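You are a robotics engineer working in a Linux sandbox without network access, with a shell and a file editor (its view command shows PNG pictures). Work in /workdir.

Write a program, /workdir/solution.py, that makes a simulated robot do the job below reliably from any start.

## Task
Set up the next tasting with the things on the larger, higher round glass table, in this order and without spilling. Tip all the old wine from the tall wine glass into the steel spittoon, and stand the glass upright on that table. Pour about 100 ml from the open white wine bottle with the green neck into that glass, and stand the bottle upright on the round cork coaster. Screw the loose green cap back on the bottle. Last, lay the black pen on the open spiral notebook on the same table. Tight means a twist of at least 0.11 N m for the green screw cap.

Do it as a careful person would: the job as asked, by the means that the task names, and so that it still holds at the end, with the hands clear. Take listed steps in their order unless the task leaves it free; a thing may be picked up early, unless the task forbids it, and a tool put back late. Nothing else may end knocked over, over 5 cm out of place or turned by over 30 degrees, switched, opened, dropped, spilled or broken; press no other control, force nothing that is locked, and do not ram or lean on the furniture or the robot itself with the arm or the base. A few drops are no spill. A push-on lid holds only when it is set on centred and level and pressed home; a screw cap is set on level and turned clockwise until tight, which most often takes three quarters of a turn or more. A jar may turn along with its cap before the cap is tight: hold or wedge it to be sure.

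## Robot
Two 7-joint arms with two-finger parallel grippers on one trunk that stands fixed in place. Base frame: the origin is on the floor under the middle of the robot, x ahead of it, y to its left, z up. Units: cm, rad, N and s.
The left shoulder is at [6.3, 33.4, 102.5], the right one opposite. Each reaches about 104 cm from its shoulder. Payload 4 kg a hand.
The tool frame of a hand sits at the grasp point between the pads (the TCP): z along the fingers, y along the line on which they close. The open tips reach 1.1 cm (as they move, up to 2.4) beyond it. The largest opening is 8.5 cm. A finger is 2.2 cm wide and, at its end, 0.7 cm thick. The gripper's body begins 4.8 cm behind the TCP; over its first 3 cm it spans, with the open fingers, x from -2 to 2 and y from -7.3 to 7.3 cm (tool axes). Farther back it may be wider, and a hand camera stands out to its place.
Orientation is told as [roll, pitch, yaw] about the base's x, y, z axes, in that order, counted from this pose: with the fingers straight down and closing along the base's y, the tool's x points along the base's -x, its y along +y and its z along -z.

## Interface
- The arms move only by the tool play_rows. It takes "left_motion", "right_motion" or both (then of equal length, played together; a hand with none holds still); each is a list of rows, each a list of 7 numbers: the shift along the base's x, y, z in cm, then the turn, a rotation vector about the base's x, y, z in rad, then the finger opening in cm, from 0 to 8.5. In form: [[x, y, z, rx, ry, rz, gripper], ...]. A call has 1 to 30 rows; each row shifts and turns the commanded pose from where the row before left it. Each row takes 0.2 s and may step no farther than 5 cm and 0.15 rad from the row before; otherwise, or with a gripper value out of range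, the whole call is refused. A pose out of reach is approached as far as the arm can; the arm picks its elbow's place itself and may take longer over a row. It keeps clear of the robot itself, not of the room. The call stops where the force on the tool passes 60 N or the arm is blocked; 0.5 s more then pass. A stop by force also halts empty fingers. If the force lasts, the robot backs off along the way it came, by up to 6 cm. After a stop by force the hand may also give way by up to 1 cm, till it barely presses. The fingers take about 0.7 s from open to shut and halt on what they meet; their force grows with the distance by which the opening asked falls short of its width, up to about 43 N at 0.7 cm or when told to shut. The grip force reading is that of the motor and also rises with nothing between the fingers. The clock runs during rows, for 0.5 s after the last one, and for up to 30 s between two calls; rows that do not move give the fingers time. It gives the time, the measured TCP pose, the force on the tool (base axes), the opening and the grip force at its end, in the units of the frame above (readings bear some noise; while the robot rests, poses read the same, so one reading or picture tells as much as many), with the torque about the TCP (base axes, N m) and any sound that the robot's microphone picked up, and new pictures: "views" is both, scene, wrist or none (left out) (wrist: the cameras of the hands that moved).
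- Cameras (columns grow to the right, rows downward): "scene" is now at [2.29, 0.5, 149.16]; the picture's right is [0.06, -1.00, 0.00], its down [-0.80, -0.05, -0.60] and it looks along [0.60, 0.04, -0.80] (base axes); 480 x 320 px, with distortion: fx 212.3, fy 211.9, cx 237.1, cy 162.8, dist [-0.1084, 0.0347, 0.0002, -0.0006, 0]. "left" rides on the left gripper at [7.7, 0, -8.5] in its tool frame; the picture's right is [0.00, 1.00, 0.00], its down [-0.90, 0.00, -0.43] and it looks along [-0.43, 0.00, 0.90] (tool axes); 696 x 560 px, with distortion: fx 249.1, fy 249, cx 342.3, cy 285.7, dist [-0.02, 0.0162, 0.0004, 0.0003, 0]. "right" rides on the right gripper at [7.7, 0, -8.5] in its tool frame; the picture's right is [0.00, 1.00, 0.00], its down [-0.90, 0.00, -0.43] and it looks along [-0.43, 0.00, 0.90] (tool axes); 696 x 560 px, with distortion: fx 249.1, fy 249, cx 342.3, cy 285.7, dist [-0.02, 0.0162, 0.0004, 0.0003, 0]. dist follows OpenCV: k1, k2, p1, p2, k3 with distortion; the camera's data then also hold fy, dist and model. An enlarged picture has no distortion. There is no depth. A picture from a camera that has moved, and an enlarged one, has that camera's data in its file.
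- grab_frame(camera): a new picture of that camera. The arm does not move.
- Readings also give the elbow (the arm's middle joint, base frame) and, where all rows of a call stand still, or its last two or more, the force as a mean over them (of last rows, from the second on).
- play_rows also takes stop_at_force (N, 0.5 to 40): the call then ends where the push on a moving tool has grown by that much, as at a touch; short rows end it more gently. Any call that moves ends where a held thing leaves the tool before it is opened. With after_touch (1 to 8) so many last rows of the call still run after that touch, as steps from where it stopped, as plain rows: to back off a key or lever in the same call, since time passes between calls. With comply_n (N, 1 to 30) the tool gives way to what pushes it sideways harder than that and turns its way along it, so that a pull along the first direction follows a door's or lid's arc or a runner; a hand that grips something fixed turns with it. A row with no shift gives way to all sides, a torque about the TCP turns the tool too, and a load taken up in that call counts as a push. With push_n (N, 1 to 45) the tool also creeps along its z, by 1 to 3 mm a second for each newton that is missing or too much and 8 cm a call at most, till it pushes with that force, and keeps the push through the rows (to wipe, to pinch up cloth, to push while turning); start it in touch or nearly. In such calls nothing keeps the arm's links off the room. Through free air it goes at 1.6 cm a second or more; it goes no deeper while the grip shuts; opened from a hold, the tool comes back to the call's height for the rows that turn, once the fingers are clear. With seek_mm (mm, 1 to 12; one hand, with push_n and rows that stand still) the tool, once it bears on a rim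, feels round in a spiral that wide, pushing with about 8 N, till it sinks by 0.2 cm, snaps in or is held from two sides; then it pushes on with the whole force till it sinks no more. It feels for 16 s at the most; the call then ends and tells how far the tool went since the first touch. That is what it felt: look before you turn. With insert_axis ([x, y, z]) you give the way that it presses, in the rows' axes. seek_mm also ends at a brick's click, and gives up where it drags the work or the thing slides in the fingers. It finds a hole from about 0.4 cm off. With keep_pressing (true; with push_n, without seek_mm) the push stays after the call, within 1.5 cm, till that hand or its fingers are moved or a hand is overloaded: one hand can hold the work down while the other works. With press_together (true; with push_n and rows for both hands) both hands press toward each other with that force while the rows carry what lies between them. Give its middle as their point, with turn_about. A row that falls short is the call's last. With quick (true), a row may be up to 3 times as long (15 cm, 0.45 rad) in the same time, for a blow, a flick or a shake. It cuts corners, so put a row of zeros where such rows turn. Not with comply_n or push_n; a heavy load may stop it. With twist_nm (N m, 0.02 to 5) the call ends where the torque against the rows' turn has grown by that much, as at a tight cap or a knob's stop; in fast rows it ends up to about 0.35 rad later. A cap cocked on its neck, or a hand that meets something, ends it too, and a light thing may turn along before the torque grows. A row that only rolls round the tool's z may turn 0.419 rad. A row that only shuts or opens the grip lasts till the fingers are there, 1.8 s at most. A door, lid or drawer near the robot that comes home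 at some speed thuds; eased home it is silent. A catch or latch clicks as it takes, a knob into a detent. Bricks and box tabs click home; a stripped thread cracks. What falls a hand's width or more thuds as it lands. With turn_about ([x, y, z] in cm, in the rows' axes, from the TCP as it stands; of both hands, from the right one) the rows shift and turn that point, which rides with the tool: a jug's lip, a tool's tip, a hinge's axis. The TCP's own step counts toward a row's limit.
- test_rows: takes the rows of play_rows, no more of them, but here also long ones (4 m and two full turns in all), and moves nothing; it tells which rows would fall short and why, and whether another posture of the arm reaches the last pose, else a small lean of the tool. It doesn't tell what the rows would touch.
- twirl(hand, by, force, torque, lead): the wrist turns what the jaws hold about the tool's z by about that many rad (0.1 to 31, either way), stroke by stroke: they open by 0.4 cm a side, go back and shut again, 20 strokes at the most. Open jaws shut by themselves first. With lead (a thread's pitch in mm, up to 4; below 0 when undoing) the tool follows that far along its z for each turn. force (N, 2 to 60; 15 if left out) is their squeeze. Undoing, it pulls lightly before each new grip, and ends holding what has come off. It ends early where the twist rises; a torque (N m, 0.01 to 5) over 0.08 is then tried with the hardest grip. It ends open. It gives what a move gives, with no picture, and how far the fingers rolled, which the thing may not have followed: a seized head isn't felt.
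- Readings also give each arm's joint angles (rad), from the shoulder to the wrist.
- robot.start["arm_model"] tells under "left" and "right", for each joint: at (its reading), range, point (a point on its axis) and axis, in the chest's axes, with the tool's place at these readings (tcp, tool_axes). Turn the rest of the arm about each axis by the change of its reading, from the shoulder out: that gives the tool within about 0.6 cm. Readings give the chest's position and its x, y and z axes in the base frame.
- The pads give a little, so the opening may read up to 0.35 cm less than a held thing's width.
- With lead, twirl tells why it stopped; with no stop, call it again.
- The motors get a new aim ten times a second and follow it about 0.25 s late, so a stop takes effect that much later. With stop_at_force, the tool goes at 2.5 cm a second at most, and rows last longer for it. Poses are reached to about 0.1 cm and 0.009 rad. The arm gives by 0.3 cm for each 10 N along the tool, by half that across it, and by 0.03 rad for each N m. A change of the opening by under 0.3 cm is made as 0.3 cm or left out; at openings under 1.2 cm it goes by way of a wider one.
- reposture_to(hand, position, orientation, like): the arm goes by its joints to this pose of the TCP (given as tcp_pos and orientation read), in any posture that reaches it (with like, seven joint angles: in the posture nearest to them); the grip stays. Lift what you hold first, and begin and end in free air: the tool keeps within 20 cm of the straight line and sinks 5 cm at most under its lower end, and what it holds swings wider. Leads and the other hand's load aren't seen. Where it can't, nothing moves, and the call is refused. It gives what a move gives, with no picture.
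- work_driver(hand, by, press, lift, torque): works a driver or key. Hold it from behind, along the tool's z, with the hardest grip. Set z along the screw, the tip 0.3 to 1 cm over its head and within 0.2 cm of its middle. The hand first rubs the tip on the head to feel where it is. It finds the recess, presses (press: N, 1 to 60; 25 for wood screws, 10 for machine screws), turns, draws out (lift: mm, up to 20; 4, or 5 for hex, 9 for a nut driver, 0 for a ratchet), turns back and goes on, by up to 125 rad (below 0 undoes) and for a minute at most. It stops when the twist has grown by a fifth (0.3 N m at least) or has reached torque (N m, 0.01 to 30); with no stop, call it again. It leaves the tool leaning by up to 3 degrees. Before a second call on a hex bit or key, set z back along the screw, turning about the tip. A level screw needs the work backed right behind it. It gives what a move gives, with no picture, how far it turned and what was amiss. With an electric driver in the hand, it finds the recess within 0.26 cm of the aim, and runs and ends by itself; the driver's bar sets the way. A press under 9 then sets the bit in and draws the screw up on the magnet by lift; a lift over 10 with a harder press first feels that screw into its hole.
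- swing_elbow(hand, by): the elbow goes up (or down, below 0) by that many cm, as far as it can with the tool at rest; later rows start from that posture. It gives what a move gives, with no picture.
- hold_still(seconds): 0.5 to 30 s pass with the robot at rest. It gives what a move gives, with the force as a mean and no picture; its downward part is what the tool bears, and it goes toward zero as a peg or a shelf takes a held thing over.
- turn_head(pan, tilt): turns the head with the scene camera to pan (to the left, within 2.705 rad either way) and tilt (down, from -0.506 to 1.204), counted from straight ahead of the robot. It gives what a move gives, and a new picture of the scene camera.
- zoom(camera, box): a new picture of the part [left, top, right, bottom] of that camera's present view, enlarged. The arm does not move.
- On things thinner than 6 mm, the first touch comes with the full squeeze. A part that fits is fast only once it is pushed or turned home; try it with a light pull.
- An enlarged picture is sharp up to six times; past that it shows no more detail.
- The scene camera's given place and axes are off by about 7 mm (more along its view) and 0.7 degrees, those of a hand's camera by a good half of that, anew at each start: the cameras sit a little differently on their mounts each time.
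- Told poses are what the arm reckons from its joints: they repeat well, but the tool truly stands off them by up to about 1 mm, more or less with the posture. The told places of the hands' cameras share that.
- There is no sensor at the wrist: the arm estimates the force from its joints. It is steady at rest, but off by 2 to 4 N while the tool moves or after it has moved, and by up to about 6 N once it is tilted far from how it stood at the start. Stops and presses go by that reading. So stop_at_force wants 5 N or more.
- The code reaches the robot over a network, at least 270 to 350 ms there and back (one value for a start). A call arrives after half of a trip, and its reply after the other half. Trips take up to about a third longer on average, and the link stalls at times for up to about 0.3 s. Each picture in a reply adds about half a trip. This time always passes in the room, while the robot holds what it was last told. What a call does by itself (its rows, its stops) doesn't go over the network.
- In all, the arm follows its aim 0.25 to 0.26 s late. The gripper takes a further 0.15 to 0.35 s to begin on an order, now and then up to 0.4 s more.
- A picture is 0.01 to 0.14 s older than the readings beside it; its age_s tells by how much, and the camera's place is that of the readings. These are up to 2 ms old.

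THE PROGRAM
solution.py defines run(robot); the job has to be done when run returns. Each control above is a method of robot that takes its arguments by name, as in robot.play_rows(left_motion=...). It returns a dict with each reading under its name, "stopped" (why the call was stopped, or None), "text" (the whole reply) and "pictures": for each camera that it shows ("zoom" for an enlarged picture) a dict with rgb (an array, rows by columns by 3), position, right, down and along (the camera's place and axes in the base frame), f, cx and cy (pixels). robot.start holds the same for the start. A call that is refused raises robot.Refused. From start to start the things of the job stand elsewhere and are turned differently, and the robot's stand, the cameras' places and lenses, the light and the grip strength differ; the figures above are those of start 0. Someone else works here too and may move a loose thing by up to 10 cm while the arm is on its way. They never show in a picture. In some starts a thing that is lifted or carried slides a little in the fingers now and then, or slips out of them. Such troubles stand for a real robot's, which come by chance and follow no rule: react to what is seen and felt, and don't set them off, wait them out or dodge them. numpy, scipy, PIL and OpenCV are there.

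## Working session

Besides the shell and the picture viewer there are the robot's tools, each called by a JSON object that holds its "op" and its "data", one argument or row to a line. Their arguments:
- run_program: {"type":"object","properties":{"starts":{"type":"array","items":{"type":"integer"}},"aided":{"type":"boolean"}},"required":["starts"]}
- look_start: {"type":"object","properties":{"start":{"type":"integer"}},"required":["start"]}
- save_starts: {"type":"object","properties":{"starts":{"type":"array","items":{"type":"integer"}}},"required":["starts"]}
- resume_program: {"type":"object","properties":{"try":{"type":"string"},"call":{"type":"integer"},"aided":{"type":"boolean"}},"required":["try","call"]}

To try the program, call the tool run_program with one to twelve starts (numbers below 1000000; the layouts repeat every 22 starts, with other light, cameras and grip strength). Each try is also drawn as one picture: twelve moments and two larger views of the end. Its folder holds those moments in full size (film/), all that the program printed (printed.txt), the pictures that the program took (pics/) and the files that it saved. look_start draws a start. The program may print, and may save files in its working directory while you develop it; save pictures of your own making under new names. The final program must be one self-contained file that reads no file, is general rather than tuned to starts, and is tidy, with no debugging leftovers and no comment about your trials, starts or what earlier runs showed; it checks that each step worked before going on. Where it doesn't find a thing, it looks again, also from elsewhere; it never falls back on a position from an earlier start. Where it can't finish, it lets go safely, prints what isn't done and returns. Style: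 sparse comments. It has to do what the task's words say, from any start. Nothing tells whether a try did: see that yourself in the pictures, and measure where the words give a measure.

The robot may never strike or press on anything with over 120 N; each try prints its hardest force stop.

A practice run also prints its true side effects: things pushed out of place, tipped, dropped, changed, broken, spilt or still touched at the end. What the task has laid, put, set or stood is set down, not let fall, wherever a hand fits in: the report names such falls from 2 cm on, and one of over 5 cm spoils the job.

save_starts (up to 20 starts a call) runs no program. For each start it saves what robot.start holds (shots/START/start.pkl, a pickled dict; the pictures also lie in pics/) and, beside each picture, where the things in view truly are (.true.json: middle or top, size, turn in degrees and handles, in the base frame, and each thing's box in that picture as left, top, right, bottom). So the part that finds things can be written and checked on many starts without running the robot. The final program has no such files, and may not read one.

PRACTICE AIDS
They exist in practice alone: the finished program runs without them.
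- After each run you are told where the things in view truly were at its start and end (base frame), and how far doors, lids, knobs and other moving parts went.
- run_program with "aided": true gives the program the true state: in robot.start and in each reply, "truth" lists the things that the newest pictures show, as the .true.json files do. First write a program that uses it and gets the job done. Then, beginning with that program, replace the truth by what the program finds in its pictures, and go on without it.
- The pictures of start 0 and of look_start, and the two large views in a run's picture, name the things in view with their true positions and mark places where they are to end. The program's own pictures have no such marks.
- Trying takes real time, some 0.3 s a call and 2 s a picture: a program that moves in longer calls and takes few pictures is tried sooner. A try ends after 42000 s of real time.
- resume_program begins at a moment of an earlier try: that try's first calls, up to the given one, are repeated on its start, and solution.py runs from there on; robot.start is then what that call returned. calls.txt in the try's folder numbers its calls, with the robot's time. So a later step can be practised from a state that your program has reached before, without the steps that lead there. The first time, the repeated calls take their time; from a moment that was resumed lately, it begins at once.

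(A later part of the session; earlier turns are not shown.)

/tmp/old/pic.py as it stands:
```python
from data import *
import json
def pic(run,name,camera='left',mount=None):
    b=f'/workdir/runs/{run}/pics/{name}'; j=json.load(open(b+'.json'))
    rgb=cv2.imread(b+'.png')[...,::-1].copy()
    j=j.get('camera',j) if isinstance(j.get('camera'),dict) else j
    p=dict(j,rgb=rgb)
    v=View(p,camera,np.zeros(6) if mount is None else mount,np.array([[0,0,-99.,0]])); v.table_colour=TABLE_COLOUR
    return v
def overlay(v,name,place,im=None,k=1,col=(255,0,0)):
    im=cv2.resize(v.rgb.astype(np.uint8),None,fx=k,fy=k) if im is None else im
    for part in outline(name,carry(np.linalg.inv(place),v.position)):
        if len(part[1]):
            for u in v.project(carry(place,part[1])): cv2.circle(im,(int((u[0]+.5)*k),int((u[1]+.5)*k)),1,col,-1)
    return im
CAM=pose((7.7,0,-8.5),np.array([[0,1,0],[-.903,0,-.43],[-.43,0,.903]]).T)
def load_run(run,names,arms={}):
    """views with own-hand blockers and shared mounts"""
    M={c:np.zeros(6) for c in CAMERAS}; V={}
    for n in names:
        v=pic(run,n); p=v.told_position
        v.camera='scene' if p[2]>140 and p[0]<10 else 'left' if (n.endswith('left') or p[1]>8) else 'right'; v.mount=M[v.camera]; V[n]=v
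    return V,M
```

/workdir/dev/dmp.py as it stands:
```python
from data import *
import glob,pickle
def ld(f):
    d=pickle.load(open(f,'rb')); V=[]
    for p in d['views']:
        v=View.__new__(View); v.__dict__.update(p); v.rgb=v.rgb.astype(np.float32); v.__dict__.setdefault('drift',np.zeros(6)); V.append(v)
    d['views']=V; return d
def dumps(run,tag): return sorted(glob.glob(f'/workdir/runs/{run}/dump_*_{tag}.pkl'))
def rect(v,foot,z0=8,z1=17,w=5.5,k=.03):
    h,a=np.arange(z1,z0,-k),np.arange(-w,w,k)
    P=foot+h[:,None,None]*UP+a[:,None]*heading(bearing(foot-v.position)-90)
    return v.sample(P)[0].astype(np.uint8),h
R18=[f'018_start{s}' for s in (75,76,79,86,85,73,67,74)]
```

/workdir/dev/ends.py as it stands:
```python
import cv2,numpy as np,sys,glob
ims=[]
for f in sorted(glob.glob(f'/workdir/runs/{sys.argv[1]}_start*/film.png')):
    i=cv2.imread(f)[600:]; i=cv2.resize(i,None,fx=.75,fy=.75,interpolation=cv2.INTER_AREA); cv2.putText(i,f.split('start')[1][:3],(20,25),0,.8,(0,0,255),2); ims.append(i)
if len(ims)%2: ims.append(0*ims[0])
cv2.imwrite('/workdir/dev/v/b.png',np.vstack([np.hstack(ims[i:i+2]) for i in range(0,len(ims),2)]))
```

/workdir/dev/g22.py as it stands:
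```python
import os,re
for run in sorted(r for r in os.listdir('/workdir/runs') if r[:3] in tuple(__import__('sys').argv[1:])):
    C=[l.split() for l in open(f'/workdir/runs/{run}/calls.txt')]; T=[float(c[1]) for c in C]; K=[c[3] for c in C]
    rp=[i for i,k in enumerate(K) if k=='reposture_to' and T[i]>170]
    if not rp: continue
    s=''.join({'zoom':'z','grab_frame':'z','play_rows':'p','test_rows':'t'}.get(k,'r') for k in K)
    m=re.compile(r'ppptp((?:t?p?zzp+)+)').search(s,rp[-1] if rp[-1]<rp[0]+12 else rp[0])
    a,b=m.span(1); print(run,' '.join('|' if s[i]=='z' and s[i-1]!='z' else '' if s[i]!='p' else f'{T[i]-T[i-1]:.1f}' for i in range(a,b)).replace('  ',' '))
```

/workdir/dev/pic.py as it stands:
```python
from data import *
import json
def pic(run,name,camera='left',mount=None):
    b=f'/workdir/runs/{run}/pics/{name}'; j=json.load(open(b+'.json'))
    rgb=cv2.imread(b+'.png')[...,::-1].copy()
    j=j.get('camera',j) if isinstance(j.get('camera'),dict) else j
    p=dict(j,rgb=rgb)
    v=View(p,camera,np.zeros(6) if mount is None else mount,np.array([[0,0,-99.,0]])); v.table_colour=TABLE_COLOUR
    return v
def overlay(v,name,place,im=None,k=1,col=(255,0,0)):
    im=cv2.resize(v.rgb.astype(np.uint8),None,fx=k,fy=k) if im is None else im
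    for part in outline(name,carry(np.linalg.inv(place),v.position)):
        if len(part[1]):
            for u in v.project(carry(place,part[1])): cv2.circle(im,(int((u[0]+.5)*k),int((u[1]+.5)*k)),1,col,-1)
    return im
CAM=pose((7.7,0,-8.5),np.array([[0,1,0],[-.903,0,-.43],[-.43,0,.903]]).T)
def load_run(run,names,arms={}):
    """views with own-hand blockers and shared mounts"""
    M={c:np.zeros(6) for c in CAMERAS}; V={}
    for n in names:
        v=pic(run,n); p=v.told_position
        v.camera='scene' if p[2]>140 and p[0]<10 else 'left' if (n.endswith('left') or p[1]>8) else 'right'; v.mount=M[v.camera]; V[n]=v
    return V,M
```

{"op": "run_program", "data": {
  "starts": [195,177,179]
}}

```text
start 195: the program ran to its end; ended at 443 s after 270 calls; force stops 0; side effects: none; picture: runs/035_start195/film.png
truly, at the start (base frame, cm): wine glass middle [47.0, -22.1, 77.4], turned -90.0 degrees; steel spittoon middle [56.4, -15.7, 76.7], turned -91.0 degrees; high glass table top [55.0, -5.0, 66.0], turned -90.0 degrees; white wine bottle middle [37.8, 9.7, 81.7], turned -105.0 degrees; coaster middle [53.3, -7.1, 66.3], turned 81.0 degrees; black ballpoint pen middle [67.1, -16.2, 66.6], turned -136.0 degrees; open spiral notebook middle [69.8, 9.7, 66.6], turned 115.0 degrees
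truly, at the end (base frame, cm): wine glass middle [36.2, -8.3, 77.4], turned -70.0 degrees; steel spittoon middle [59.0, -18.1, 76.4], turned -91.0 degrees; high glass table top [55.0, -5.0, 66.0], turned -90.0 degrees; white wine bottle middle [52.8, -7.8, 82.3], turned 152.0 degrees; coaster middle [53.3, -7.3, 66.3], turned 80.0 degrees; black ballpoint pen middle [68.6, 11.4, 67.5], turned 125.0 degrees; open spiral notebook middle [69.8, 9.7, 66.6], turned 115.0 degrees; green screw cap middle [52.8, -7.8, 97.4], turned -90.0 degrees; mineral water bottle middle [49.1, 47.2, 71.6], turned -92.0 degrees
truly, parts that move: open spiral notebook cover turns from 180 (shut) to 0 (open) degrees: 0 at the start, 0 to 0 on the way, 0 at the end; black leather lounge chair turns from 0 (shut) to 360 (open) degrees: -0 at the start, -0 to -0 on the way, -0 at the end
The tasting is set up, with about 107 ml in the glass.

start 177: the program ran to its end; ended at 420 s after 273 calls; force stops 0; side effects: none; picture: runs/035_start177/film.png
truly, at the start (base frame, cm): wine glass middle [51.7, -17.1, 77.4], turned -87.0 degrees; steel spittoon middle [60.0, -8.9, 77.1], turned -89.0 degrees; high glass table top [60.0, 0.0, 66.0], turned -90.0 degrees; white wine bottle middle [41.0, 13.0, 81.7], turned 97.0 degrees; coaster middle [55.5, 1.8, 66.3], turned 159.0 degrees; open spiral notebook middle [79.4, 8.5, 66.7], turned -126.0 degrees
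truly, at the end (base frame, cm): wine glass middle [39.3, -6.1, 77.4], turned -47.0 degrees; steel spittoon middle [60.0, -10.3, 76.4], turned -90.0 degrees; high glass table top [60.0, 0.0, 66.0], turned -90.0 degrees; white wine bottle middle [55.5, 1.4, 82.3], turned 74.0 degrees; coaster middle [55.5, 1.7, 66.3], turned 157.0 degrees; black ballpoint pen middle [78.8, 9.0, 67.5], turned -135.0 degrees; open spiral notebook middle [79.4, 8.5, 66.7], turned -126.0 degrees; green screw cap middle [55.5, 1.4, 97.4], turned -94.0 degrees
truly, parts that move: open spiral notebook cover turns from 180 (shut) to 0 (open) degrees: -3 at the start, -3 to -0.3 on the way, -3 at the end; black leather lounge chair turns from 0 (shut) to 360 (open) degrees: -0 at the start, -0 to -0 on the way, -0 at the end
The tasting is set up, with about 99 ml in the glass.

start 179: the program ran to its end; ended at 424 s after 273 calls; force stops 0; side effects: none; picture: runs/035_start179/film.png
truly, at the start (base frame, cm): wine glass middle [48.5, -6.9, 77.4], turned 74.0 degrees; steel spittoon middle [64.8, -4.3, 77.1], turned -89.0 degrees; high glass table top [65.0, 5.0, 66.0], turned -90.0 degrees; white wine bottle middle [57.0, 12.4, 81.7], turned 5.0 degrees; coaster middle [46.0, 5.0, 66.3], turned -90.0 degrees; black ballpoint pen middle [62.4, -0.8, 66.6], turned 91.0 degrees; open spiral notebook middle [78.5, 18.0, 66.6], turned 172.0 degrees
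truly, at the end (base frame, cm): wine glass middle [50.2, -10.8, 77.4], turned 72.0 degrees; steel spittoon middle [64.7, -4.1, 76.4], turned -92.0 degrees; white wine bottle middle [46.0, 4.6, 82.3], turned -32.0 degrees; coaster middle [46.1, 5.0, 66.3], turned -92.0 degrees; black ballpoint pen middle [78.6, 16.7, 67.4], turned 160.0 degrees; open spiral notebook middle [78.5, 18.0, 66.6], turned 172.0 degrees; green screw cap middle [46.0, 4.6, 97.4], turned -67.0 degrees
truly, parts that move: open spiral notebook cover turns from 180 (shut) to 0 (open) degrees: -0 at the start, -0 to -0 on the way, -0 at the end; black leather lounge chair turns from 0 (shut) to 360 (open) degrees: -0 at the start, -0 to -0 on the way, -0 at the end
The tasting is set up, with about 102 ml in the glass.
```

```bash
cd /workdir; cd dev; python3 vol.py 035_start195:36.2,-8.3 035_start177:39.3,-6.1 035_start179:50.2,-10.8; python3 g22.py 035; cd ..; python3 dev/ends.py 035
```

```text
035_start195 fit 1.00 line 106 faint 110 later [102, 102]  with about 107 ml in the glass.
035_start177 fit 0.88 line 97 faint 97 later [97, 97] , with about 99 ml in the glass.
035_start179 fit 0.80 line 102 faint 97 later [103, 102]  with about 102 ml in the glass.
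035_start177 | 1.8 1.0 4.9 8.4 | 2.0 4.7 1.6 3.8 | 4.0 | 2.1 1.8 5.7
035_start179 | 1.8 4.9 8.5 | 2.2 4.8 1.7 3.7 | 4.0 | 2.1 1.8 5.7
035_start195 | 1.8 1.1 4.9 8.5 | 2.1 4.7 2.0 3.7 | 4.0 | 2.1 1.9 5.6
```

View /workdir/dev/v/a.png

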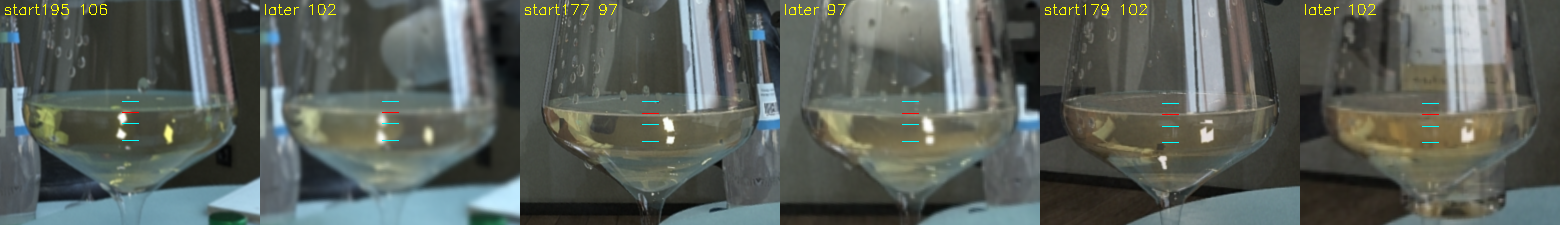

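View /workdir/dev/v/b.png

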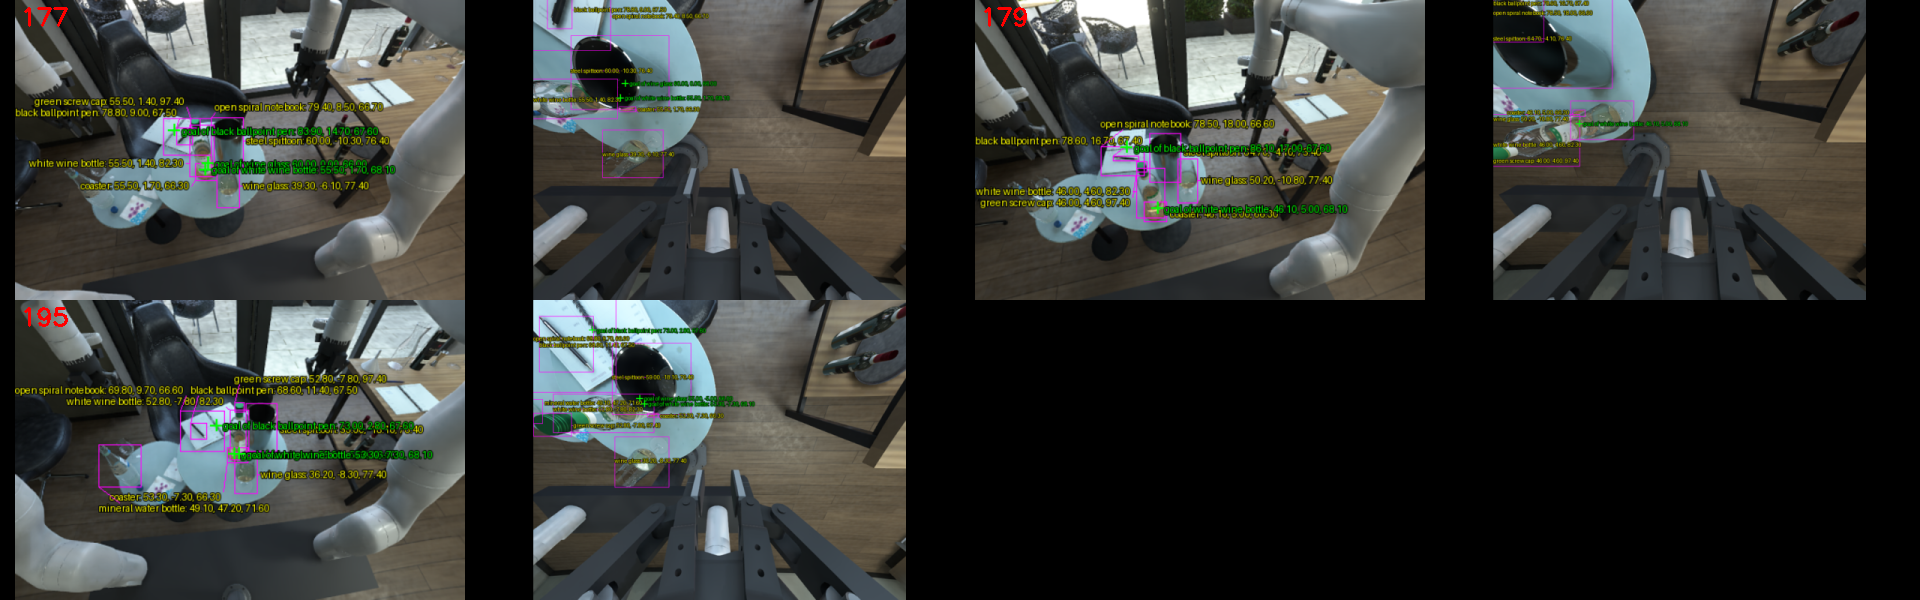

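```bash
cd /workdir; cmp solution.py dev/solution_035.py && echo "solution.py is the tested version"; grep -n "#" solution.py | grep -v "# -----" | cut -c1-170; grep -n "print(" solution.py | cut -c1-170
```

```text
solution.py is the tested version
29:# Upright things as stacked cylinders: radius, bottom, top.
37:# Inside of the wine glass: height, radius.
43:# Cylinders to keep out of (x, y, radius, bottom, top): the robot's stand, and the furniture round the table.
46:# How far a camera's given place (cm) and axes (rad) may be off, and how sharply a thing's edges are defined.
49:# How far a single view may be off beyond that, as the arms stand off their readings differently in each posture.
51:# How far a fit may shift (cm) and turn (rad) the things that do not just slide about.
53:# The same in the fingers (tool frame), then first guesses: slides along the thing, and pivots (degrees) in the jaws.
57:# The share of a thing's outline that must show as edges for it to count as seen.
59:# Places to look from, beside the table's middle: ahead, outward, up, and the camera's side.
61:# The opening with which the fingers come to a thing, and the one that they read when they hold it.
65:# How far out from the shoulder an arm holds the bottle without sagging.
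67:# Pouring: ml wanted and by how much less will do, the bottle's range of tilt, and how long the wine runs on (s).
317:# Postures high above the table's side, alike for both arms, and one on the way between them.
322:# A stretch of motion: key poses, finger gap, balls of what is held (tool frame), and things that it may touch.
825:# What marks a thing out, as a function of its tint; each is about 1 on the thing and 0 or less on the table.
884:        eye = at((NECK_R + .1) * heading(bearing(eye)), eye[2])  # from straight above, the neck has no near side
1533:        # The spittoon's home goes along with it when somebody else moves it from where it was left.
1734:            # The flow answers late, so toward the end each step is given two looks.
2028:                print(f'Setback: {trouble}.')
2041:            print(f'Stopped because {reason}. Not done: {"; ".join(words for _, words in steps[i:])}.')
2043:                print('The hands could not be brought clear.')
2045:    print(f'The tasting is set up, with about {job.poured:.0f} ml in the glass.')
```

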